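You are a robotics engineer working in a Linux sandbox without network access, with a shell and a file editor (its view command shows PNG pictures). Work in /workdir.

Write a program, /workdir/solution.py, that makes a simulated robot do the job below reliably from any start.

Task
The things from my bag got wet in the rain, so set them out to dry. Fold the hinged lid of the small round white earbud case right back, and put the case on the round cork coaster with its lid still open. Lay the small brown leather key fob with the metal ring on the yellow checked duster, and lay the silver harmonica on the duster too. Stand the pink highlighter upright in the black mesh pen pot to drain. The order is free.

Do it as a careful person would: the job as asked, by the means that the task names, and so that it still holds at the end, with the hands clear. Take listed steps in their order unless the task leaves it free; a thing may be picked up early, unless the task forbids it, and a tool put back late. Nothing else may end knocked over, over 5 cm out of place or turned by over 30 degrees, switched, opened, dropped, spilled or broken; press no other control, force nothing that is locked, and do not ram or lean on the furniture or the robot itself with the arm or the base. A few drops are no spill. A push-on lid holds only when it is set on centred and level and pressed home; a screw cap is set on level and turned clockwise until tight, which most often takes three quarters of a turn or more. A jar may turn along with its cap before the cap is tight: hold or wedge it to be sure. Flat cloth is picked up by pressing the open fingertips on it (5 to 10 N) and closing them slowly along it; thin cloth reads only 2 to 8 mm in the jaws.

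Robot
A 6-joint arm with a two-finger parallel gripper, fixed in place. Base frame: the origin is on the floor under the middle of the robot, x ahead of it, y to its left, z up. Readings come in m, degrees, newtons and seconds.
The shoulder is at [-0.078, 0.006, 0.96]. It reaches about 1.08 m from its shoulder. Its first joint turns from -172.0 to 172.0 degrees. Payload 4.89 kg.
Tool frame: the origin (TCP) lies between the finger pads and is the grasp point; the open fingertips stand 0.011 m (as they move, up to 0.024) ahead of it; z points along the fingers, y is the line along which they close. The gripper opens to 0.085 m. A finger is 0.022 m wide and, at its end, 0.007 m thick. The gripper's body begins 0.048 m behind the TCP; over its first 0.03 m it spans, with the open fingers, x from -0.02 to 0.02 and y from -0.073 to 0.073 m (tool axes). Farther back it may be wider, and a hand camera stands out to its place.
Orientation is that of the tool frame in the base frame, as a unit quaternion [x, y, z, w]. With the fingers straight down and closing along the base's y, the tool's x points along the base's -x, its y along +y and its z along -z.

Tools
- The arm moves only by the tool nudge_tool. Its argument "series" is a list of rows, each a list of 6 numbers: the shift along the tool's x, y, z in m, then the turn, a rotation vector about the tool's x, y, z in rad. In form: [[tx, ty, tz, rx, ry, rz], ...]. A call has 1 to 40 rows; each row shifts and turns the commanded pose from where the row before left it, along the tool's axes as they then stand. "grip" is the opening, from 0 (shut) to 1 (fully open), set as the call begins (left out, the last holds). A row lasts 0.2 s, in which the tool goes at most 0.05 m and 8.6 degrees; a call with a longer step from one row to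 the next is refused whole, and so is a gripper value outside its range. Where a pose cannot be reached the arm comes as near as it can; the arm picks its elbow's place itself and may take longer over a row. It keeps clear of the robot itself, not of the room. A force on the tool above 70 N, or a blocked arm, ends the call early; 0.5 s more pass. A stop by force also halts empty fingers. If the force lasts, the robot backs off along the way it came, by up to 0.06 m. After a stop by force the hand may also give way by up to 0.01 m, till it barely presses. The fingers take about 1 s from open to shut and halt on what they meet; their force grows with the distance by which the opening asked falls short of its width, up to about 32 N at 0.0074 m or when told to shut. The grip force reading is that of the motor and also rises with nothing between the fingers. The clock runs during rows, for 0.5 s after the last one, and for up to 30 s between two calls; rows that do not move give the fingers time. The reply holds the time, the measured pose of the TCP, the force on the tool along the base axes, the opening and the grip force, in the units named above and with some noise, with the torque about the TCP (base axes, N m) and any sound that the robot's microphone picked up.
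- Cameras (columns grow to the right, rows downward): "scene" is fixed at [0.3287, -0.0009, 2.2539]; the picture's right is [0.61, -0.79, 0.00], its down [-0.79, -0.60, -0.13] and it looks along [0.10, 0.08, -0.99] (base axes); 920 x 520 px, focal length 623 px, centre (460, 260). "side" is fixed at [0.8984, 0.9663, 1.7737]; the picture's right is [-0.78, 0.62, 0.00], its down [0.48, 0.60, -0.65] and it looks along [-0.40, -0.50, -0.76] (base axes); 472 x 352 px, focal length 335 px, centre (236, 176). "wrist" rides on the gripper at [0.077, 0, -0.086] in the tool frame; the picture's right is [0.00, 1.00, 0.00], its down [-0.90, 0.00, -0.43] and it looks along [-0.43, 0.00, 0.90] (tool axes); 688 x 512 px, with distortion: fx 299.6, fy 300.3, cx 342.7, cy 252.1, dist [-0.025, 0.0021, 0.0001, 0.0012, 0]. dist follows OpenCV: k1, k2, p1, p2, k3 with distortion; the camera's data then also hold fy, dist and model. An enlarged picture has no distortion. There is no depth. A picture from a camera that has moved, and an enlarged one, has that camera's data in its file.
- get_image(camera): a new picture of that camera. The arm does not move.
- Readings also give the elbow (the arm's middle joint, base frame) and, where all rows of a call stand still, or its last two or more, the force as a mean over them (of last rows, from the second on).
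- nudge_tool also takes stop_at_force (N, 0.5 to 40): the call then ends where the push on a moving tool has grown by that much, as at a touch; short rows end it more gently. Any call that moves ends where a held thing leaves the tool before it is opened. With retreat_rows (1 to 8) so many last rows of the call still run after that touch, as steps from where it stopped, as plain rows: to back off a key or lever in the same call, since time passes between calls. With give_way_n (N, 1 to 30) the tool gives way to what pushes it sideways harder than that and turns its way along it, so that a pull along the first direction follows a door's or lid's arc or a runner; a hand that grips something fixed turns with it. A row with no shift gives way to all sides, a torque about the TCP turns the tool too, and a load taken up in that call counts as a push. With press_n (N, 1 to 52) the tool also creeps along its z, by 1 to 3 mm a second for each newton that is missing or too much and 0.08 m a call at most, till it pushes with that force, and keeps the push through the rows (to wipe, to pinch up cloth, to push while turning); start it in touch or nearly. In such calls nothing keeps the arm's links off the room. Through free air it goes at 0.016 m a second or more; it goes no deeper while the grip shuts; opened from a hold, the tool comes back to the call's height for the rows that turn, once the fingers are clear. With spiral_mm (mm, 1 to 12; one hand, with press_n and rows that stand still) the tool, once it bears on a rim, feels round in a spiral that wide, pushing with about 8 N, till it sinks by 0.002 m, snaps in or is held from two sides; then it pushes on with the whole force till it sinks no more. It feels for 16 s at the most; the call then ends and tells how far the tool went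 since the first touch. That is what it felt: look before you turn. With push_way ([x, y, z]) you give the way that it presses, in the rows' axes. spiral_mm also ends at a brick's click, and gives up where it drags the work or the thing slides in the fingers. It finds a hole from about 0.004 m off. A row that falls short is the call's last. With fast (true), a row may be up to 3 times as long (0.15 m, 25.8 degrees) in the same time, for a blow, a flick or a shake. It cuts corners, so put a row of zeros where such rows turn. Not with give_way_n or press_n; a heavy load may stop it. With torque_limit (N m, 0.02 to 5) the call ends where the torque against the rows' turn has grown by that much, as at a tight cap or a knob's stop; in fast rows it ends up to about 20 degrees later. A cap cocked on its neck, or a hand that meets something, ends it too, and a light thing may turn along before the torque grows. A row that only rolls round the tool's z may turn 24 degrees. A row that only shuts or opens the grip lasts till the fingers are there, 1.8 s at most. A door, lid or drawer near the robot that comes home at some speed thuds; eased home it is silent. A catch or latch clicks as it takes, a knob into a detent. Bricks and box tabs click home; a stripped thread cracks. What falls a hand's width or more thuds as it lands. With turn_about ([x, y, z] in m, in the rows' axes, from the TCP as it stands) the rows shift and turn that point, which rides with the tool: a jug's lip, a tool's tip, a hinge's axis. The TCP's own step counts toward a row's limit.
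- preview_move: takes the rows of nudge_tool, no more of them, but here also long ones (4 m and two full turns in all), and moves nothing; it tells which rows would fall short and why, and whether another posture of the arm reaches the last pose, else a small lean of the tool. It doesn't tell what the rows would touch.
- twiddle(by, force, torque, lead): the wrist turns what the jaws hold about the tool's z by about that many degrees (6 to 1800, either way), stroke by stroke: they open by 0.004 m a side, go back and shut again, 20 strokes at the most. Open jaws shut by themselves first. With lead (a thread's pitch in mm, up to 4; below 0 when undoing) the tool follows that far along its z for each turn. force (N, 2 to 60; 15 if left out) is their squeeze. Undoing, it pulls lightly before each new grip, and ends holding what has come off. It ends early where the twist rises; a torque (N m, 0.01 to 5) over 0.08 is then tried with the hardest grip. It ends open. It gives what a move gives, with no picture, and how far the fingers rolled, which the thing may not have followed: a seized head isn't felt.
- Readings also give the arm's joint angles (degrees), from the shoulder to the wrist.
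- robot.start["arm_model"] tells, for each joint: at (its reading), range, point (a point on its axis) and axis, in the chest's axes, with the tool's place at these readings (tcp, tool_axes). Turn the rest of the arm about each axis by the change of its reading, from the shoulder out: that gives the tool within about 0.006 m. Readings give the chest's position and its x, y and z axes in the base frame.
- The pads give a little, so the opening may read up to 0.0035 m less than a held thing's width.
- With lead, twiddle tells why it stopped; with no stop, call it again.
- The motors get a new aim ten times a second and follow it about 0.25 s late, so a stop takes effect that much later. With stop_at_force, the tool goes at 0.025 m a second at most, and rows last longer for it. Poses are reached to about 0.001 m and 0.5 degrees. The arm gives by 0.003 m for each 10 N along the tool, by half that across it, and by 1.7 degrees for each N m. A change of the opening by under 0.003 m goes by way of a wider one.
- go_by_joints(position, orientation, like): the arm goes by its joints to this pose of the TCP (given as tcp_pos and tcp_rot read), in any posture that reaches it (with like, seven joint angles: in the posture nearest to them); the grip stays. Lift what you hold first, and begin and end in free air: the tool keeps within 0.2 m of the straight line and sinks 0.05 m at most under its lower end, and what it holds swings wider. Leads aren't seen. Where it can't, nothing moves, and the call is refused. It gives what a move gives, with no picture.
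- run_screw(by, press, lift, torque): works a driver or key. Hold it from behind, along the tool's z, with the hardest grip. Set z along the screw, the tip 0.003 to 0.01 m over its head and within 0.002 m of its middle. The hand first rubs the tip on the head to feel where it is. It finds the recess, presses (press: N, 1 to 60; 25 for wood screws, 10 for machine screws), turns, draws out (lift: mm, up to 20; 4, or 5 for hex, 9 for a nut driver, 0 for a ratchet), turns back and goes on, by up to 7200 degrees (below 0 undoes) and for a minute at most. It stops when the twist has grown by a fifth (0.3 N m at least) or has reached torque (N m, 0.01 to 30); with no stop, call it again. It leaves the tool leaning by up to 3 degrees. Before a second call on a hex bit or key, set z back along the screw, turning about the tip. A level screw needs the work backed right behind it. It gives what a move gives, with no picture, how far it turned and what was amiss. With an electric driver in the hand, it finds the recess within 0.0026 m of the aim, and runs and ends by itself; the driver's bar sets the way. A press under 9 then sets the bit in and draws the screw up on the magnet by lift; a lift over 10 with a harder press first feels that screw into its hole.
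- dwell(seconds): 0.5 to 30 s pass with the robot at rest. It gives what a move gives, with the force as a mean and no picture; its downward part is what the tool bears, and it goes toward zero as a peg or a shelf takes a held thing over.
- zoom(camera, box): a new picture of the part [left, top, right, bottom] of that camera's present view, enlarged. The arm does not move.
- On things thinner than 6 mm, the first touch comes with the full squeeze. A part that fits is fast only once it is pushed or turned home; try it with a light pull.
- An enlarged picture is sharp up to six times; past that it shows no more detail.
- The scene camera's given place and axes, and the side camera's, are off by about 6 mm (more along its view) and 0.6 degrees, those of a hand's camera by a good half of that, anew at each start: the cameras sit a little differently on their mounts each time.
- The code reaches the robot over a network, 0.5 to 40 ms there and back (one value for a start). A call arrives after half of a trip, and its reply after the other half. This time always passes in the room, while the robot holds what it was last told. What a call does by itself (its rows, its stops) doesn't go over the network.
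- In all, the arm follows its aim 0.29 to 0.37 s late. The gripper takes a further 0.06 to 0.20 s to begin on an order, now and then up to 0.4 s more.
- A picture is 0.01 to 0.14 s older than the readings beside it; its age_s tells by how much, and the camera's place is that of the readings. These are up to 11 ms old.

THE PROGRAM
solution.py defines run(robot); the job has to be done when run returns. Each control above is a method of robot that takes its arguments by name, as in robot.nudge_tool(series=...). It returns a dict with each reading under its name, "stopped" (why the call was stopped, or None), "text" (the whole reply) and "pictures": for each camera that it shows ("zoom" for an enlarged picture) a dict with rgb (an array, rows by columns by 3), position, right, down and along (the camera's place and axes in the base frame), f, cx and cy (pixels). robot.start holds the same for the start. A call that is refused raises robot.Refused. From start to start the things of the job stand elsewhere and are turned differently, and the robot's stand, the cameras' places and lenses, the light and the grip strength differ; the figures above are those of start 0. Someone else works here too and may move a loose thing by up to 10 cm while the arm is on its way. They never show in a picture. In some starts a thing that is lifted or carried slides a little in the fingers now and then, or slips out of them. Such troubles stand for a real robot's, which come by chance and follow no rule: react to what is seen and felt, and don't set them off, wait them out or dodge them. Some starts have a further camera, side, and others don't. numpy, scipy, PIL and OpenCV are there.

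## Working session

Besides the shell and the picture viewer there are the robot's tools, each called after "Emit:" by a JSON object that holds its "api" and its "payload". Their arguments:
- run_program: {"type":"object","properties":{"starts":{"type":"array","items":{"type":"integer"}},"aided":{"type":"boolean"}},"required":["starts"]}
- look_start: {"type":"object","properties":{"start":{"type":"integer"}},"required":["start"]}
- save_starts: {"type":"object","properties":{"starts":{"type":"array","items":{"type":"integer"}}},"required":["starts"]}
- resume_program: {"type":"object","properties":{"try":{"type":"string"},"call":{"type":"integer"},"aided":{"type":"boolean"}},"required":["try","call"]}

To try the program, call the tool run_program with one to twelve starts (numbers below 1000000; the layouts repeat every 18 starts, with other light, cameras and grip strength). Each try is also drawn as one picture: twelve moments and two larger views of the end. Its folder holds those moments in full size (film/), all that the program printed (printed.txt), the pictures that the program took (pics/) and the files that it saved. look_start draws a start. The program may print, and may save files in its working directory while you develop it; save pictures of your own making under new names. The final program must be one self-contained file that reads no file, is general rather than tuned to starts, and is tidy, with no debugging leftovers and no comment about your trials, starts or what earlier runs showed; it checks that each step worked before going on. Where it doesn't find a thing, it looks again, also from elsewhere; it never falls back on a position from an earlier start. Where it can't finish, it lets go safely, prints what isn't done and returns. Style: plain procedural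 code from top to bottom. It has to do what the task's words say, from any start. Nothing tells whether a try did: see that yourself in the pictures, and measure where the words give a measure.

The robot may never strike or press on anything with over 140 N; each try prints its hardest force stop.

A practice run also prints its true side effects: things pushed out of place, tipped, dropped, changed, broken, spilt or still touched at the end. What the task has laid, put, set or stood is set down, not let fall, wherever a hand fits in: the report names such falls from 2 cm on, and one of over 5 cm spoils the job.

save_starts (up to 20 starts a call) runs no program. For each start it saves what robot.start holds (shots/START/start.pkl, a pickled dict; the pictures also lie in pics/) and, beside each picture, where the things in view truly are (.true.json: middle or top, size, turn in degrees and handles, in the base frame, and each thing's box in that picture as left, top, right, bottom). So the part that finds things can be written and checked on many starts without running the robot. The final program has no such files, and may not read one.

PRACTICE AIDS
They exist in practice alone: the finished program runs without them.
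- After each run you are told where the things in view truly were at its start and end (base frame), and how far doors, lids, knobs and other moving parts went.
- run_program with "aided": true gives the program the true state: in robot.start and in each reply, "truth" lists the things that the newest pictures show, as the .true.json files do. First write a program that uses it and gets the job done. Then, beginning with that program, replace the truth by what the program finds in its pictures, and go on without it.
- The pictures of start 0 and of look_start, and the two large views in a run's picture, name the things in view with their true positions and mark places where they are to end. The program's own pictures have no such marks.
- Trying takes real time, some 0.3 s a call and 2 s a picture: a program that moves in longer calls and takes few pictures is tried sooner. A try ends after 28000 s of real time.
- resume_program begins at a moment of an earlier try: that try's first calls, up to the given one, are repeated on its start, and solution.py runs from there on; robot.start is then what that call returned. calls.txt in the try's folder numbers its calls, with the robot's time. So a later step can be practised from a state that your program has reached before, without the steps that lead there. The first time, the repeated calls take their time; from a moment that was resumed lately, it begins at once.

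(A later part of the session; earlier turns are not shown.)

Emit:
{"api": "run_program", "payload": {"starts": [104,105,106,107,108,109,110,111]}}

```text
start 104: the program ran to its end; ended at 704 s after 483 calls; force stops 0; side effects: none; picture: runs/046_start104/film.png
truly, at the start (base frame, m): earbud case lid middle [0.304, 0.805, 0.796], turned to 29.7 degrees (shut 0.0, open 105.0); earbud case middle [0.303, 0.811, 0.767], turned -168.0 degrees; coaster middle [0.43, 0.539, 0.753], turned -135.0 degrees; key fob middle [0.366, 0.874, 0.756], turned 2.0 degrees; duster middle [0.499, 0.325, 0.751], its own corners [[0.388, 0.205, 0.751], [0.603, 0.21, 0.753], [0.601, 0.429, 0.753], [0.386, 0.425, 0.752]], 100% lying open; harmonica middle [0.714, 0.577, 0.76], turned 168.0 degrees; highlighter middle [0.429, 0.644, 0.758], turned -180.0 degrees; pen pot middle [0.617, 0.683, 0.799], turned -145.0 degrees
truly, at the end (base frame, m): earbud case lid middle [0.433, 0.514, 0.799], turned to 104.9 degrees (shut 0.0, open 105.0); earbud case middle [0.433, 0.545, 0.77], turned -180.0 degrees; coaster middle [0.43, 0.54, 0.753], turned -135.0 degrees; key fob middle [0.475, 0.282, 0.754], turned -30.0 degrees; duster middle [0.499, 0.325, 0.751], its own corners [[0.388, 0.205, 0.751], [0.604, 0.21, 0.753], [0.601, 0.429, 0.753], [0.386, 0.425, 0.752]], 100% lying open; harmonica middle [0.499, 0.366, 0.761], turned 179.0 degrees; highlighter middle [0.616, 0.682, 0.815], turned 126.0 degrees; pen pot middle [0.617, 0.683, 0.799], turned -145.0 degrees; microphone fader middle [0.678, 0.488, 0.802], slid to 0.0 (shut 0.0, open 0.06); keyboard fader middle [0.678, 0.444, 0.802], slid to 0.0 (shut 0.0, open 0.06); computer fader middle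 [0.678, 0.4, 0.802], slid to 0.0 (shut 0.0, open 0.06); main fader middle [0.678, 0.338, 0.802], slid to 0.0 (shut 0.0, open 0.06); microphone gain knob middle [0.792, 0.488, 0.803], turned to -135.0 degrees (shut -135.0, open 135.0); keyboard gain knob middle [0.792, 0.444, 0.803], turned to -135.0 degrees (shut -135.0, open 135.0); mixer middle [0.77, 0.41, 0.772], turned -90.0 degrees; computer gain knob middle [0.792, 0.4, 0.803], turned to -135.0 degrees (shut -135.0, open 135.0)
truly, parts that move: earbud case lid turns from 0 (shut) to 105 (open) degrees: 29.7 at the start, 28.5 to 105 on the way, 104.9 at the end; right arrow key slides from 0 (shut) to 4 (open) mm: -0 at the start, -0 to -0 on the way, -0 at the end; down arrow key slides from 0 (shut) to 4 (open) mm: -0 at the start, -0 to -0 on the way, -0 at the end; up arrow key slides from 0 (shut) to 4 (open) mm: -0 at the start, -0 to -0 on the way, -0 at the end; left arrow key slides from 0 (shut) to 4 (open) mm: -0 at the start, -0 to -0 on the way, -0 at the end; PgDn key slides from 0 (shut) to 4 (open) mm: -0 at the start, -0 to -0 on the way, -0 at the end; PgUp key slides from 0 (shut) to 4 (open) mm: -0 at the start, -0 to -0 on the way, -0 at the end; End key slides from 0 (shut) to 4 (open) mm: -0 at the start, -0 to -0 on the way, -0 at the end

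start 105: the program ran to its end; ended at 777 s after 489 calls; force stops 0; side effects: none; picture: runs/046_start105/film.png
truly, at the start (base frame, m): earbud case lid middle [0.364, 0.744, 0.796], turned to 29.7 degrees (shut 0.0, open 105.0); earbud case middle [0.37, 0.745, 0.767], turned 96.0 degrees; coaster middle [0.417, 0.649, 0.753], turned 175.0 degrees; key fob middle [0.273, 0.762, 0.756], turned 154.0 degrees; duster middle [0.499, 0.275, 0.751], its own corners [[0.388, 0.155, 0.751], [0.603, 0.16, 0.753], [0.601, 0.379, 0.753], [0.386, 0.375, 0.752]], 100% lying open; harmonica middle [0.733, 0.543, 0.76], turned -45.0 degrees; highlighter middle [0.543, 0.67, 0.758], turned 33.0 degrees; pen pot middle [0.584, 0.55, 0.799], turned -40.0 degrees; right arrow key middle [-0.132, 0.707, 0.777], slid to -0.0 (shut 0.0, open 0.004); down arrow key middle [-0.151, 0.707, 0.777], slid to -0.0 (shut 0.0, open 0.004); up arrow key middle [-0.152, 0.725, 0.778], slid to -0.0 (shut 0.0, open 0.004); left arrow key middle [-0.17, 0.706, 0.777], slid to -0.0 (shut 0.0, open 0.004)
truly, at the end (base frame, m): earbud case lid middle [0.401, 0.662, 0.799], turned to 105.0 degrees (shut 0.0, open 105.0); earbud case middle [0.424, 0.641, 0.77], turned 48.0 degrees; coaster middle [0.418, 0.649, 0.753], turned 175.0 degrees; key fob middle [0.507, 0.247, 0.754], turned -165.0 degrees; duster middle [0.499, 0.275, 0.751], its own corners [[0.388, 0.155, 0.751], [0.604, 0.16, 0.753], [0.601, 0.38, 0.753], [0.386, 0.375, 0.752]], 100% lying open; harmonica middle [0.5, 0.315, 0.761], turned 1.0 degrees; highlighter middle [0.587, 0.549, 0.815], turned 146.0 degrees; pen pot middle [0.584, 0.55, 0.799], turned -40.0 degrees; computer mouse middle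 [0.45, 0.89, 0.772], turned 8.0 degrees; microphone fader middle [0.678, 0.438, 0.802], slid to 0.0 (shut 0.0, open 0.06); mouse wheel middle [0.446, 0.916, 0.778], turned to 0.0 degrees (shut -3600.0, open 3600.0); right mouse button middle [0.46, 0.913, 0.774], slid to -0.0 (shut 0.0, open 0.001); left mouse button middle [0.434, 0.91, 0.774], slid to -0.0 (shut 0.0, open 0.001); memory stick middle [0.724, 0.675, 0.754], turned 20.0 degrees; mug middle [0.69, 0.85, 0.797], turned 150.0 degrees; teaspoon middle [0.72, 0.755, 0.757], turned 10.0 degrees
truly, parts that move: earbud case lid turns from 0 (shut) to 105 (open) degrees: 29.7 at the start, 28.9 to 105 on the way, 105 at the end; right arrow key slides from 0 (shut) to 4 (open) mm: -0 at the start, -0 to -0 on the way, -0 at the end; down arrow key slides from 0 (shut) to 4 (open) mm: -0 at the start, -0 to -0 on the way, -0 at the end; up arrow key slides from 0 (shut) to 4 (open) mm: -0 at the start, -0 to -0 on the way, -0 at the end; left arrow key slides from 0 (shut) to 4 (open) mm: -0 at the start, -0 to -0 on the way, -0 at the end; PgDn key slides from 0 (shut) to 4 (open) mm: -0 at the start, -0 to -0 on the way, -0 at the end; PgUp key slides from 0 (shut) to 4 (open) mm: -0 at the start, -0 to -0 on the way, -0 at the end; End key slides from 0 (shut) to 4 (open) mm: -0 at the start, -0 to -0 on the way, -0 at the end

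start 106: the program ran to its end; ended at 647 s after 435 calls; force stops 0; side effects: none; picture: runs/046_start106/film.png
truly, at the start (base frame, m): earbud case lid middle [0.192, 0.719, 0.796], turned to 29.7 degrees (shut 0.0, open 105.0); earbud case middle [0.196, 0.714, 0.767], turned 40.0 degrees; coaster middle [0.525, 0.448, 0.753], turned 0.0 degrees; key fob middle [0.42, 0.72, 0.756], turned -4.0 degrees; duster middle [0.499, 0.225, 0.751], its own corners [[0.388, 0.105, 0.751], [0.603, 0.11, 0.753], [0.601, 0.329, 0.753], [0.386, 0.325, 0.752]], 100% lying open; harmonica middle [0.426, 0.579, 0.76], turned -13.0 degrees; highlighter middle [0.428, 0.532, 0.758], turned -180.0 degrees; pen pot middle [0.737, 0.484, 0.799], turned -176.0 degrees; microphone fader middle [0.678, 0.388, 0.802], slid to 0.0 (shut 0.0, open 0.06); computer mouse middle [0.45, 0.84, 0.772], turned 8.0 degrees; keyboard fader middle [0.678, 0.344, 0.802], slid to 0.0 (shut 0.0, open 0.06); left mouse button middle [0.434, 0.86, 0.774], slid to -0.0 (shut 0.0, open 0.001)
truly, at the end (base frame, m): earbud case lid middle [0.525, 0.471, 0.799], turned to 105.0 degrees (shut 0.0, open 105.0); earbud case middle [0.525, 0.441, 0.77], turned 1.0 degrees; coaster middle [0.525, 0.448, 0.753], turned 0.0 degrees; key fob middle [0.473, 0.183, 0.754], turned -30.0 degrees; duster middle [0.499, 0.225, 0.751], its own corners [[0.388, 0.105, 0.751], [0.603, 0.11, 0.753], [0.601, 0.329, 0.753], [0.386, 0.325, 0.752]], 100% lying open; harmonica middle [0.499, 0.267, 0.761], turned 0.0 degrees; highlighter middle [0.741, 0.484, 0.815], turned 96.0 degrees; pen pot middle [0.739, 0.483, 0.799], turned -175.0 degrees; microphone fader middle [0.678, 0.388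, 0.802], slid to 0.0 (shut 0.0, open 0.06); keyboard fader middle [0.678, 0.344, 0.802], slid to 0.0 (shut 0.0, open 0.06); computer fader middle [0.678, 0.3, 0.802], slid to 0.0 (shut 0.0, open 0.06); microphone gain knob middle [0.792, 0.388, 0.803], turned to -135.0 degrees (shut -135.0, open 135.0); main fader middle [0.678, 0.238, 0.802], slid to 0.0 (shut 0.0, open 0.06); keyboard gain knob middle [0.792, 0.344, 0.803], turned to -135.0 degrees (shut -135.0, open 135.0); computer gain knob middle [0.792, 0.3, 0.803], turned to -135.0 degrees (shut -135.0, open 135.0); mixer middle [0.77, 0.31, 0.772], turned -90.0 degrees
truly, parts that move: earbud case lid turns from 0 (shut) to 105 (open) degrees: 29.7 at the start, 28.7 to 105 on the way, 105 at the end; microphone fader slides from 0 (shut) to 60 (open) mm: 0 at the start, 0 to 0 on the way, 0 at the end; keyboard fader slides from 0 (shut) to 60 (open) mm: 0 at the start, 0 to 0 on the way, 0 at the end; left mouse button slides from 0 (shut) to 1 (open) mm: -0 at the start, -0 to -0 on the way, -0 at the end; mouse wheel turns from -3600 (shut) to 3600 (open) degrees: 0 at the start, 0 to 0 on the way, 0 at the end; right arrow key slides from 0 (shut) to 4 (open) mm: -0 at the start, -0 to -0 on the way, -0 at the end; E5 piano key turns from 0 (shut) to 3 (open) degrees: -0 at the start, -0 to -0 on the way, -0 at the end; PgDn key slides from 0 (shut) to 4 (open) mm: -0 at the start, -0 to -0 on the way, -0 at the end

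start 107: the program ran to its end; ended at 769 s after 536 calls; force stops 0; side effects: none; picture: runs/046_start107/film.png
truly, at the start (base frame, m): earbud case lid middle [0.366, 0.692, 0.796], turned to 29.7 degrees (shut 0.0, open 105.0); earbud case middle [0.363, 0.687, 0.767], turned -27.0 degrees; coaster middle [0.446, 0.504, 0.753], turned -3.0 degrees; key fob middle [0.301, 0.832, 0.756], turned 44.0 degrees; duster middle [0.449, 0.225, 0.751], its own corners [[0.338, 0.105, 0.751], [0.553, 0.11, 0.753], [0.551, 0.329, 0.753], [0.336, 0.325, 0.752]], 100% lying open; harmonica middle [0.431, 0.624, 0.76], turned 170.0 degrees; highlighter middle [0.4, 0.58, 0.758], turned 0.0 degrees; pen pot middle [0.571, 0.586, 0.799], turned 95.0 degrees; right arrow key middle [-0.182, 0.657, 0.777], slid to -0.0 (shut 0.0, open 0.004); down arrow key middle [-0.201, 0.657, 0.777], slid to -0.0 (shut 0.0, open 0.004); up arrow key middle [-0.202, 0.675, 0.778], slid to -0.0 (shut 0.0, open 0.004); PgDn key middle [-0.183, 0.713, 0.781], slid to -0.0 (shut 0.0, open 0.004); left arrow key middle [-0.22, 0.656, 0.777], slid to -0.0 (shut 0.0, open 0.004); PgUp key middle [-0.184, 0.732, 0.783], slid to -0.0 (shut 0.0, open 0.004); End key middle [-0.202, 0.713, 0.781], slid to -0.0 (shut 0.0, open 0.004); F5 piano key middle [-0.028, 0.847, 0.804], turned to -0.0 degrees (shut 0.0, open 3.0)
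truly, at the end (base frame, m): earbud case lid middle [0.434, 0.523, 0.799], turned to 105.0 degrees (shut 0.0, open 105.0); earbud case middle [0.45, 0.497, 0.77], turned 32.0 degrees; coaster middle [0.446, 0.505, 0.753], turned -4.0 degrees; key fob middle [0.425, 0.226, 0.754], turned 95.0 degrees; duster middle [0.449, 0.225, 0.751], its own corners [[0.338, 0.105, 0.751], [0.553, 0.11, 0.753], [0.551, 0.329, 0.753], [0.336, 0.326, 0.752]], 100% lying open; harmonica middle [0.49, 0.224, 0.761], turned 90.0 degrees; highlighter middle [0.569, 0.588, 0.815], turned 131.0 degrees; pen pot middle [0.571, 0.586, 0.799], turned 95.0 degrees; microphone fader middle [0.628, 0.388, 0.802], slid to 0.0 (shut 0.0, open 0.06); keyboard fader middle [0.628, 0.344, 0.802], slid to 0.0 (shut 0.0, open 0.06); computer fader middle [0.628, 0.3, 0.802], slid to 0.0 (shut 0.0, open 0.06); microphone gain knob middle [0.742, 0.388, 0.803], turned to -135.0 degrees (shut -135.0, open 135.0); memory stick middle [0.674, 0.625, 0.754], turned 20.0 degrees; microphone middle [0.82, 0.565, 0.865], turned -90.0 degrees; keyboard gain knob middle [0.742, 0.344, 0.803], turned to -135.0 degrees (shut -135.0, open 135.0); main fader middle [0.628, 0.238, 0.802], slid to 0.0 (shut 0.0, open 0.06)
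truly, parts that move: earbud case lid turns from 0 (shut) to 105 (open) degrees: 29.7 at the start, 28.8 to 105 on the way, 105 at the end; right arrow key slides from 0 (shut) to 4 (open) mm: -0 at the start, -0 to -0 on the way, -0 at the end; down arrow key slides from 0 (shut) to 4 (open) mm: -0 at the start, -0 to -0 on the way, -0 at the end; up arrow key slides from 0 (shut) to 4 (open) mm: -0 at the start, -0 to -0 on the way, -0 at the end; PgDn key slides from 0 (shut) to 4 (open) mm: -0 at the start, -0 to -0 on the way, -0 at the end; left arrow key slides from 0 (shut) to 4 (open) mm: -0 at the start, -0 to -0 on the way, -0 at the end; PgUp key slides from 0 (shut) to 4 (open) mm: -0 at the start, -0 to -0 on the way, -0 at the end; End key slides from 0 (shut) to 4 (open) mm: -0 at the start, -0 to -0 on the way, -0 at the end

start 108: the program ran to its end; ended at 653 s after 451 calls; force stops 0; side effects: none; picture: runs/046_start108/film.png
truly, at the start (base frame, m): earbud case lid middle [0.311, 0.912, 0.796], turned to 29.7 degrees (shut 0.0, open 105.0); earbud case middle [0.312, 0.918, 0.767], turned 174.0 degrees; coaster middle [0.347, 0.524, 0.753], turned -7.0 degrees; key fob middle [0.509, 0.813, 0.756], turned 179.0 degrees; duster middle [0.449, 0.275, 0.751], its own corners [[0.338, 0.155, 0.751], [0.553, 0.16, 0.753], [0.551, 0.379, 0.753], [0.336, 0.375, 0.752]], 100% lying open; harmonica middle [0.438, 0.471, 0.76], turned 83.0 degrees; highlighter middle [0.443, 0.632, 0.758], turned 84.0 degrees; pen pot middle [0.563, 0.548, 0.799], turned 53.0 degrees; main fader middle [0.628, 0.288, 0.802], slid to 0.0 (shut 0.0, open 0.06); computer fader middle [0.628, 0.35, 0.802], slid to 0.0 (shut 0.0, open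 0.06); keyboard fader middle [0.628, 0.394, 0.802], slid to 0.0 (shut 0.0, open 0.06); aa battery middle [0.602, 0.2, 0.757], turned 70.0 degrees; microphone fader middle [0.628, 0.438, 0.802], slid to 0.0 (shut 0.0, open 0.06); aa battery middle [0.633, 0.188, 0.757], turned 95.0 degrees; left charger spring middle [0.645, 0.12, 0.771], slid to -0.0 (shut 0.0, open 0.004); crumpled paper middle [0.606, 0.037, 0.769], turned 0.0 degrees
truly, at the end (base frame, m): earbud case lid middle [0.334, 0.502, 0.799], turned to 104.9 degrees (shut 0.0, open 105.0); earbud case middle [0.35, 0.528, 0.77], turned 149.0 degrees; coaster middle [0.347, 0.524, 0.753], turned -7.0 degrees; key fob middle [0.498, 0.288, 0.754], turned 104.0 degrees; duster middle [0.449, 0.275, 0.751], its own corners [[0.338, 0.155, 0.751], [0.554, 0.16, 0.753], [0.551, 0.379, 0.753], [0.336, 0.375, 0.752]], 100% lying open; harmonica middle [0.411, 0.284, 0.761], turned 75.0 degrees; highlighter middle [0.564, 0.551, 0.815], turned 81.0 degrees; pen pot middle [0.563, 0.548, 0.799], turned 53.0 degrees; microphone fader middle [0.628, 0.438, 0.802], slid to 0.0 (shut 0.0, open 0.06); keyboard fader middle [0.628, 0.394, 0.802], slid to 0.0 (shut 0.0, open 0.06); computer fader middle [0.628, 0.35, 0.802], slid to 0.0 (shut 0.0, open 0.06); main fader middle [0.628, 0.288, 0.802], slid to 0.0 (shut 0.0, open 0.06); memory stick middle [0.674, 0.675, 0.754], turned 20.0 degrees; microphone gain knob middle [0.742, 0.438, 0.803], turned to -135.0 degrees (shut -135.0, open 135.0); keyboard gain knob middle [0.742, 0.394, 0.803], turned to -135.0 degrees (shut -135.0, open 135.0)
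truly, parts that move: earbud case lid turns from 0 (shut) to 105 (open) degrees: 29.7 at the start, 29 to 105 on the way, 104.9 at the end; main fader slides from 0 (shut) to 60 (open) mm: 0 at the start, 0 to 0 on the way, 0 at the end; computer fader slides from 0 (shut) to 60 (open) mm: 0 at the start, 0 to 0 on the way, 0 at the end; keyboard fader slides from 0 (shut) to 60 (open) mm: 0 at the start, 0 to 0 on the way, 0 at the end; microphone fader slides from 0 (shut) to 60 (open) mm: 0 at the start, 0 to 0 on the way, 0 at the end; left charger spring slides from 0 (shut) to 4 (open) mm: -0 at the start, -0 to -0 on the way, -0 at the end; right arrow key slides from 0 (shut) to 4 (open) mm: -0 at the start, -0 to -0 on the way, -0 at the end; F5 piano key turns from 0 (shut) to 3 (open) degrees: -0 at the start, -0 to -0 on the way, -0 at the end

start 109: the program ran to its end; ended at 784 s after 524 calls; force stops 0; side effects: none; picture: runs/046_start109/film.png
truly, at the start (base frame, m): earbud case lid middle [0.192, 0.65, 0.796], turned to 29.7 degrees (shut 0.0, open 105.0); earbud case middle [0.197, 0.653, 0.767], turned 123.0 degrees; coaster middle [0.397, 0.353, 0.753], turned 73.0 degrees; key fob middle [0.496, 0.847, 0.756], turned -72.0 degrees; duster middle [0.449, 0.175, 0.751], its own corners [[0.338, 0.055, 0.751], [0.553, 0.06, 0.753], [0.551, 0.279, 0.753], [0.336, 0.275, 0.752]], 100% lying open; harmonica middle [0.652, 0.465, 0.76], turned 112.0 degrees; highlighter middle [0.394, 0.569, 0.758], turned -172.0 degrees; pen pot middle [0.543, 0.462, 0.799], turned 176.0 degrees; main fader middle [0.628, 0.188, 0.802], slid to 0.0 (shut 0.0, open 0.06); left charger spring middle [0.645, 0.02, 0.771], slid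 to -0.0 (shut 0.0, open 0.004); right charger spring middle [0.645, -0.02, 0.771], slid to -0.0 (shut 0.0, open 0.004); aa battery middle [0.633, 0.088, 0.757], turned 95.0 degrees; aa battery middle [0.602, 0.1, 0.757], turned 70.0 degrees; battery charger middle [0.67, 0.0, 0.763], turned -90.0 degrees; computer fader middle [0.628, 0.25, 0.802], slid to 0.0 (shut 0.0, open 0.06); crumpled paper middle [0.606, -0.063, 0.769], turned 0.0 degrees
truly, at the end (base frame, m): earbud case lid middle [0.378, 0.375, 0.799], turned to 104.9 degrees (shut 0.0, open 105.0); earbud case middle [0.398, 0.352, 0.77], turned 42.0 degrees; coaster middle [0.398, 0.353, 0.753], turned 73.0 degrees; key fob middle [0.456, 0.148, 0.754], turned -165.0 degrees; duster middle [0.449, 0.175, 0.751], its own corners [[0.339, 0.055, 0.751], [0.553, 0.059, 0.753], [0.551, 0.279, 0.753], [0.336, 0.275, 0.752]], 100% lying open; harmonica middle [0.448, 0.215, 0.761], turned 180.0 degrees; highlighter middle [0.54, 0.465, 0.815], turned 155.0 degrees; pen pot middle [0.543, 0.462, 0.799], turned 176.0 degrees; microphone fader middle [0.628, 0.338, 0.802], slid to 0.0 (shut 0.0, open 0.06); keyboard fader middle [0.628, 0.294, 0.802], slid to 0.0 (shut 0.0, open 0.06); computer fader middle [0.628, 0.25, 0.802], slid to 0.0 (shut 0.0, open 0.06); main fader middle [0.628, 0.188, 0.802], slid to 0.0 (shut 0.0, open 0.06); microphone gain knob middle [0.742, 0.338, 0.803], turned to -135.0 degrees (shut -135.0, open 135.0); keyboard gain knob middle [0.742, 0.294, 0.803], turned to -135.0 degrees (shut -135.0, open 135.0); computer gain knob middle [0.742, 0.25, 0.803], turned to -135.0 degrees (shut -135.0, open 135.0); mixer middle [0.72, 0.26, 0.772], turned -90.0 degrees
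truly, parts that move: earbud case lid turns from 0 (shut) to 105 (open) degrees: 29.7 at the start, 28.2 to 105 on the way, 104.9 at the end; main fader slides from 0 (shut) to 60 (open) mm: 0 at the start, 0 to 0 on the way, 0 at the end; left charger spring slides from 0 (shut) to 4 (open) mm: -0 at the start, -0 to -0 on the way, -0 at the end; right charger spring slides from 0 (shut) to 4 (open) mm: -0 at the start, -0 to -0 on the way, -0 at the end; computer fader slides from 0 (shut) to 60 (open) mm: 0 at the start, 0 to 0 on the way, 0 at the end; G5 piano key turns from 0 (shut) to 3 (open) degrees: -0 at the start, -0 to -0 on the way, -0 at the end; F5 piano key turns from 0 (shut) to 3 (open) degrees: -0 at the start, -0 to -0 on the way, -0 at the end; A5 piano key turns from 0 (shut) to 3 (open) degrees: -0 at the start, -0 to -0 on the way, -0 at the end

start 110: the program ran to its end; ended at 657 s after 452 calls; force stops 0; side effects: none; picture: runs/046_start110/film.png
truly, at the start (base frame, m): earbud case lid middle [0.34, 0.746, 0.796], turned to 29.7 degrees (shut 0.0, open 105.0); earbud case middle [0.336, 0.75, 0.767], turned -138.0 degrees; coaster middle [0.434, 0.468, 0.753], turned -151.0 degrees; key fob middle [0.411, 0.76, 0.756], turned 44.0 degrees; duster middle [0.499, 0.275, 0.751], its own corners [[0.388, 0.155, 0.751], [0.603, 0.16, 0.753], [0.601, 0.379, 0.753], [0.386, 0.375, 0.752]], 100% lying open; harmonica middle [0.705, 0.589, 0.76], turned 134.0 degrees; highlighter middle [0.508, 0.601, 0.758], turned 13.0 degrees; pen pot middle [0.572, 0.477, 0.799], turned -88.0 degrees
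truly, at the end (base frame, m): earbud case lid middle [0.428, 0.442, 0.799], turned to 105.0 degrees (shut 0.0, open 105.0); earbud case middle [0.435, 0.472, 0.77], turned 166.0 degrees; coaster middle [0.435, 0.468, 0.753], turned -151.0 degrees; key fob middle [0.486, 0.226, 0.754], turned -16.0 degrees; duster middle [0.499, 0.275, 0.751], its own corners [[0.389, 0.155, 0.751], [0.604, 0.16, 0.753], [0.601, 0.379, 0.753], [0.386, 0.375, 0.752]], 100% lying open; harmonica middle [0.496, 0.316, 0.761], turned 180.0 degrees; highlighter middle [0.573, 0.477, 0.815], turned 159.0 degrees; pen pot middle [0.572, 0.477, 0.799], turned -88.0 degrees; microphone fader middle [0.678, 0.438, 0.802], slid to 0.0 (shut 0.0, open 0.06); keyboard fader middle [0.678, 0.394, 0.802], slid to 0.0 (shut 0.0, open 0.06); computer fader middle [0.678, 0.35, 0.802], slid to 0.0 (shut 0.0, open 0.06); main fader middle [0.678, 0.288, 0.802], slid to 0.0 (shut 0.0, open 0.06); microphone gain knob middle [0.792, 0.438, 0.803], turned to -135.0 degrees (shut -135.0, open 135.0); keyboard gain knob middle [0.792, 0.394, 0.803], turned to -135.0 degrees (shut -135.0, open 135.0); computer gain knob middle [0.792, 0.35, 0.803], turned to -135.0 degrees (shut -135.0, open 135.0); mixer middle [0.77, 0.36, 0.772], turned -90.0 degrees
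truly, parts that move: earbud case lid turns from 0 (shut) to 105 (open) degrees: 29.7 at the start, 29.1 to 105 on the way, 105 at the end; right arrow key slides from 0 (shut) to 4 (open) mm: -0 at the start, -0 to -0 on the way, -0 at the end; down arrow key slides from 0 (shut) to 4 (open) mm: -0 at the start, -0 to -0 on the way, -0 at the end; PgDn key slides from 0 (shut) to 4 (open) mm: -0 at the start, -0 to -0 on the way, -0 at the end; up arrow key slides from 0 (shut) to 4 (open) mm: -0 at the start, -0 to -0 on the way, -0 at the end; PgUp key slides from 0 (shut) to 4 (open) mm: -0 at the start, -0 to -0 on the way, -0 at the end; left arrow key slides from 0 (shut) to 4 (open) mm: -0 at the start, -0 to -0 on the way, -0 at the end; End key slides from 0 (shut) to 4 (open) mm: -0 at the start, -0 to -0 on the way, -0 at the end

start 111: the program ran to its end; ended at 791 s after 499 calls; force stops 0; side effects: none; picture: runs/046_start111/film.png
truly, at the start (base frame, m): earbud case lid middle [0.201, 0.732, 0.796], turned to 29.7 degrees (shut 0.0, open 105.0); earbud case middle [0.197, 0.737, 0.767], turned -143.0 degrees; coaster middle [0.48, 0.508, 0.753], turned -91.0 degrees; key fob middle [0.343, 0.94, 0.756], turned 90.0 degrees; duster middle [0.499, 0.275, 0.751], its own corners [[0.388, 0.155, 0.751], [0.603, 0.16, 0.753], [0.601, 0.379, 0.753], [0.386, 0.375, 0.752]], 100% lying open; harmonica middle [0.767, 0.532, 0.76], turned -80.0 degrees; highlighter middle [0.49, 0.583, 0.758], turned 179.0 degrees; pen pot middle [0.623, 0.655, 0.799], turned 146.0 degrees
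truly, at the end (base frame, m): earbud case lid middle [0.496, 0.495, 0.799], turned to 105.0 degrees (shut 0.0, open 105.0); earbud case middle [0.474, 0.517, 0.77], turned -134.0 degrees; coaster middle [0.481, 0.508, 0.753], turned -91.0 degrees; key fob middle [0.472, 0.274, 0.754], turned 87.0 degrees; duster middle [0.499, 0.275, 0.751], its own corners [[0.388, 0.155, 0.751], [0.603, 0.16, 0.753], [0.601, 0.379, 0.753], [0.386, 0.375, 0.752]], 100% lying open; harmonica middle [0.54, 0.276, 0.761], turned -90.0 degrees; highlighter middle [0.621, 0.656, 0.815], turned 124.0 degrees; pen pot middle [0.623, 0.655, 0.799], turned 146.0 degrees; microphone fader middle [0.678, 0.438, 0.802], slid to 0.0 (shut 0.0, open 0.06); keyboard fader middle [0.678, 0.394, 0.802], slid to 0.0 (shut 0.0, open 0.06); computer fader middle [0.678, 0.35, 0.802], slid to 0.0 (shut 0.0, open 0.06); microphone gain knob middle [0.792, 0.438, 0.803], turned to -135.0 degrees (shut -135.0, open 135.0); main fader middle [0.678, 0.288, 0.802], slid to 0.0 (shut 0.0, open 0.06); keyboard gain knob middle [0.792, 0.394, 0.803], turned to -135.0 degrees (shut -135.0, open 135.0); memory stick middle [0.724, 0.675, 0.754], turned 20.0 degrees; computer gain knob middle [0.792, 0.35, 0.803], turned to -135.0 degrees (shut -135.0, open 135.0)
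truly, parts that move: earbud case lid turns from 0 (shut) to 105 (open) degrees: 29.7 at the start, 28.6 to 105 on the way, 105 at the end; E5 piano key turns from 0 (shut) to 3 (open) degrees: -0 at the start, -0 to -0 on the way, -0 at the end; F5 piano key turns from 0 (shut) to 3 (open) degrees: -0 at the start, -0 to -0 on the way, -0 at the end; D5 piano key turns from 0 (shut) to 3 (open) degrees: -0 at the start, -0 to -0 on the way, -0 at the end; C5 piano key turns from 0 (shut) to 3 (open) degrees: -0 at the start, -0 to -0 on the way, -0 at the end; B4 piano key turns from 0 (shut) to 3 (open) degrees: -0 at the start, -0 to -0 on the way, -0 at the end; G5 piano key turns from 0 (shut) to 3 (open) degrees: -0 at the start, -0 to -0 on the way, -0 at the end; A5 piano key turns from 0 (shut) to 3 (open) degrees: -0 at the start, -0 to -0 on the way, -0 at the end
```

```bash
cd /workdir/runs; for d in 046_*; do echo "$d: $(cat $d/printed.txt | head -3)"; done
```

```text
046_start104: 
046_start105: 
046_start106: 
046_start107: 
046_start108: 
046_start109: 
046_start110: 
046_start111: 
```

```bash
cd /workdir; md5sum solution.py; wc -l solution.py; cd dev; cat sheet.py; ls -d /workdir/*/046_start* /workdir/*/045_start* 2>/dev/null
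```

```text
e2c0f94333d1887345d1fef1c73aed49  solution.py
1640 solution.py
import sys,glob,json,cv2,numpy as np,os
run,a,b=sys.argv[1],int(sys.argv[2]),int(sys.argv[3]); mode=sys.argv[4] if len(sys.argv)>4 else 'all'; W=int(sys.argv[5]) if len(sys.argv)>5 else 200
fs=sorted(glob.glob(f'/workdir/runs/{run}/pics/*.png'),key=lambda f:int(os.path.basename(f).split('_')[0]))
ims=[]
for f in fs:
    n=int(os.path.basename(f).split('_')[0])-1
    if not a<=n<=b: continue
    j=json.load(open(f[:-4]+'.json')); p=j['position']
    if mode=='low' and p[2]>1.1: continue
    if mode=='zoom' and 'zoom' not in f: continue
    im=cv2.resize(cv2.imread(f),(W,W*3//4),interpolation=cv2.INTER_AREA)
    t=f"{n} {p[0]:.2f},{p[1]:.2f},{p[2]:.2f}"
    cv2.putText(im,t,(2,12),0,.42,(0,0,0),3);cv2.putText(im,t,(2,12),0,.42,(0,255,255),1); ims.append(im)
C=1600//W
print(len(ims)); ims=ims[:C*(1500//(W*3//4))]
ims+=[np.zeros_like(ims[0])]*(-len(ims)%C)
cv2.imwrite('/tmp/s.png',np.vstack([np.hstack(ims[i:i+C]) for i in range(0,len(ims),C)]))
/workdir/runs/045_start100
/workdir/runs/045_start101
/workdir/runs/045_start102
/workdir/runs/045_start103
/workdir/runs/045_start94
/workdir/runs/045_start95
/workdir/runs/045_start96
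/workdir/runs/045_start97
/workdir/runs/045_start98
/workdir/runs/045_start99
/workdir/runs/046_start104
/workdir/runs/046_start105
/workdir/runs/046_start106
/workdir/runs/046_start107
/workdir/runs/046_start108
/workdir/runs/046_start109
/workdir/runs/046_start110
/workdir/runs/046_start111
```

```bash
cd /workdir/runs/046_start107; ls; head -c 1500 calls.txt; echo; sed -n '170,200p' calls.txt | cut -c1-220; cd /workdir/dev; for s in 104 105 107 109 111; do python3 sheet.py 046_start$s 100 600 low 160; cp /tmp/s.png /tmp/s$s.png; done
```

```text
calls.txt
film
film.png
pics
printed.txt
solution.py
1 0.2 s preview_move
2 6.3 s nudge_tool
3 6.3 s get_image
4 6.4 s preview_move
5 8.7 s nudge_tool
6 8.8 s get_image
7 8.9 s preview_move
8 11.2 s nudge_tool
9 11.2 s get_image
10 11.4 s preview_move
11 13.7 s nudge_tool
12 13.7 s get_image
13 13.8 s preview_move
14 16.1 s nudge_tool
15 16.2 s get_image
16 16.3 s preview_move
17 18.6 s nudge_tool
18 18.6 s get_image
19 18.8 s preview_move
20 21.1 s nudge_tool
21 21.1 s get_image
22 21.3 s preview_move
23 23.5 s nudge_tool
24 23.6 s get_image
25 23.7 s preview_move
26 26.0 s nudge_tool
27 26.0 s get_image
28 26.2 s preview_move
29 28.4 s nudge_tool
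30 28.5 s get_image
31 28.7 s preview_move
32 34.6 s nudge_tool
33 34.6 s get_image
34 34.8 s preview_move
35 36.8 s nudge_tool
36 36.9 s get_image
37 37.0 s preview_move
38 39.1 s nudge_tool
39 39.1 s get_image
40 39.3 s preview_move
41 41.4 s nudge_tool
42 41.4 s get_image
43 41.6 s preview_move
44 43.6 s nudge_tool
45 43.7 s get_image
46 43.8 s preview_move
47 45.9 s nudge_tool
48 46.0 s get_image
49 46.1 s preview_move
50 48.2 s nudge_tool
51 48.2 s get_image
52 48.4 s preview_move
53 50.5 s nudge_tool
54 50.5 s get_image
55 50.6 s preview_move
56 52.7 s nudge_tool
57 52.7 s get_image
58 52.9 s preview_move
59 55.0 s nudge_tool
60 55.0 s get_image
61 55.1 s preview_move
62 57.2 s nudge_tool
63 57.2 s get_image
64 57.4 s preview_move
65 59.5 s nudge_tool
66 59.5 s get_image
67 59.7 s preview_move
68 63.6 s nudge_tool
69 63.6 s get_image
70 63.8 s preview_move
71 67.3 s nudge_tool

170 240.1 s zoom
171 240.5 s preview_move
172 242.6 s nudge_tool
173 242.6 s get_image
174 242.7 s zoom
175 248.7 s preview_move
176 253.0 s nudge_tool
177 253.0 s zoom
178 253.2 s zoom
179 257.5 s nudge_tool
180 257.6 s zoom
181 258.9 s nudge_tool
182 260.6 s nudge_tool
183 261.9 s nudge_tool
184 262.7 s nudge_tool
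185 264.4 s nudge_tool
186 264.8 s preview_move
187 269.9 s nudge_tool
188 271.9 s nudge_tool
189 272.0 s get_image
190 272.3 s preview_move
191 274.4 s nudge_tool
192 274.4 s get_image
193 274.7 s preview_move
194 276.8 s nudge_tool
195 276.8 s get_image
196 278.7 s preview_move
197 284.8 s nudge_tool
198 284.8 s get_image
199 284.9 s zoom
200 285.2 s preview_move
27
35
34
34
34
```

View /tmp/s107.png

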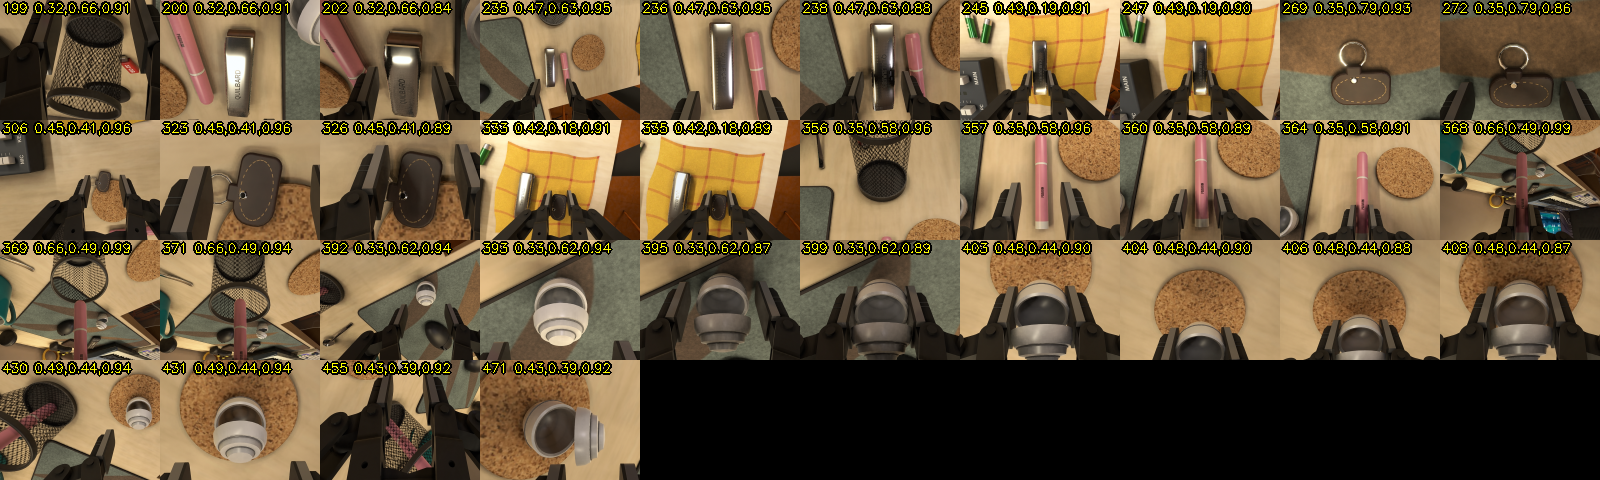

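```bash
cd /workdir/runs/046_start107; sed -n '196,215p;266,285p' calls.txt; cd /workdir/dev; python3 sheet.py 046_start107 196 310 all 200; cp /tmp/s.png /tmp/s107b.png
```

```text
196 278.7 s preview_move
197 284.8 s nudge_tool
198 284.8 s get_image
199 284.9 s zoom
200 285.2 s preview_move
201 287.3 s nudge_tool
202 287.3 s get_image
203 287.4 s zoom
204 287.7 s preview_move
205 289.8 s nudge_tool
206 289.8 s get_image
207 289.9 s zoom
208 294.7 s preview_move
209 301.9 s nudge_tool
210 302.0 s zoom
211 302.1 s zoom
212 306.5 s nudge_tool
213 306.5 s zoom
214 307.7 s nudge_tool
215 309.4 s nudge_tool
266 393.1 s preview_move
267 395.1 s nudge_tool
268 395.2 s get_image
269 395.2 s zoom
270 395.6 s preview_move
271 397.7 s nudge_tool
272 397.7 s get_image
273 397.8 s zoom
274 403.5 s preview_move
275 407.4 s nudge_tool
276 407.5 s zoom
277 407.9 s preview_move
278 412.2 s nudge_tool
279 413.7 s nudge_tool
280 413.7 s get_image
281 413.8 s zoom
282 414.1 s preview_move
283 416.2 s nudge_tool
284 416.3 s get_image
285 416.3 s zoom
35
```

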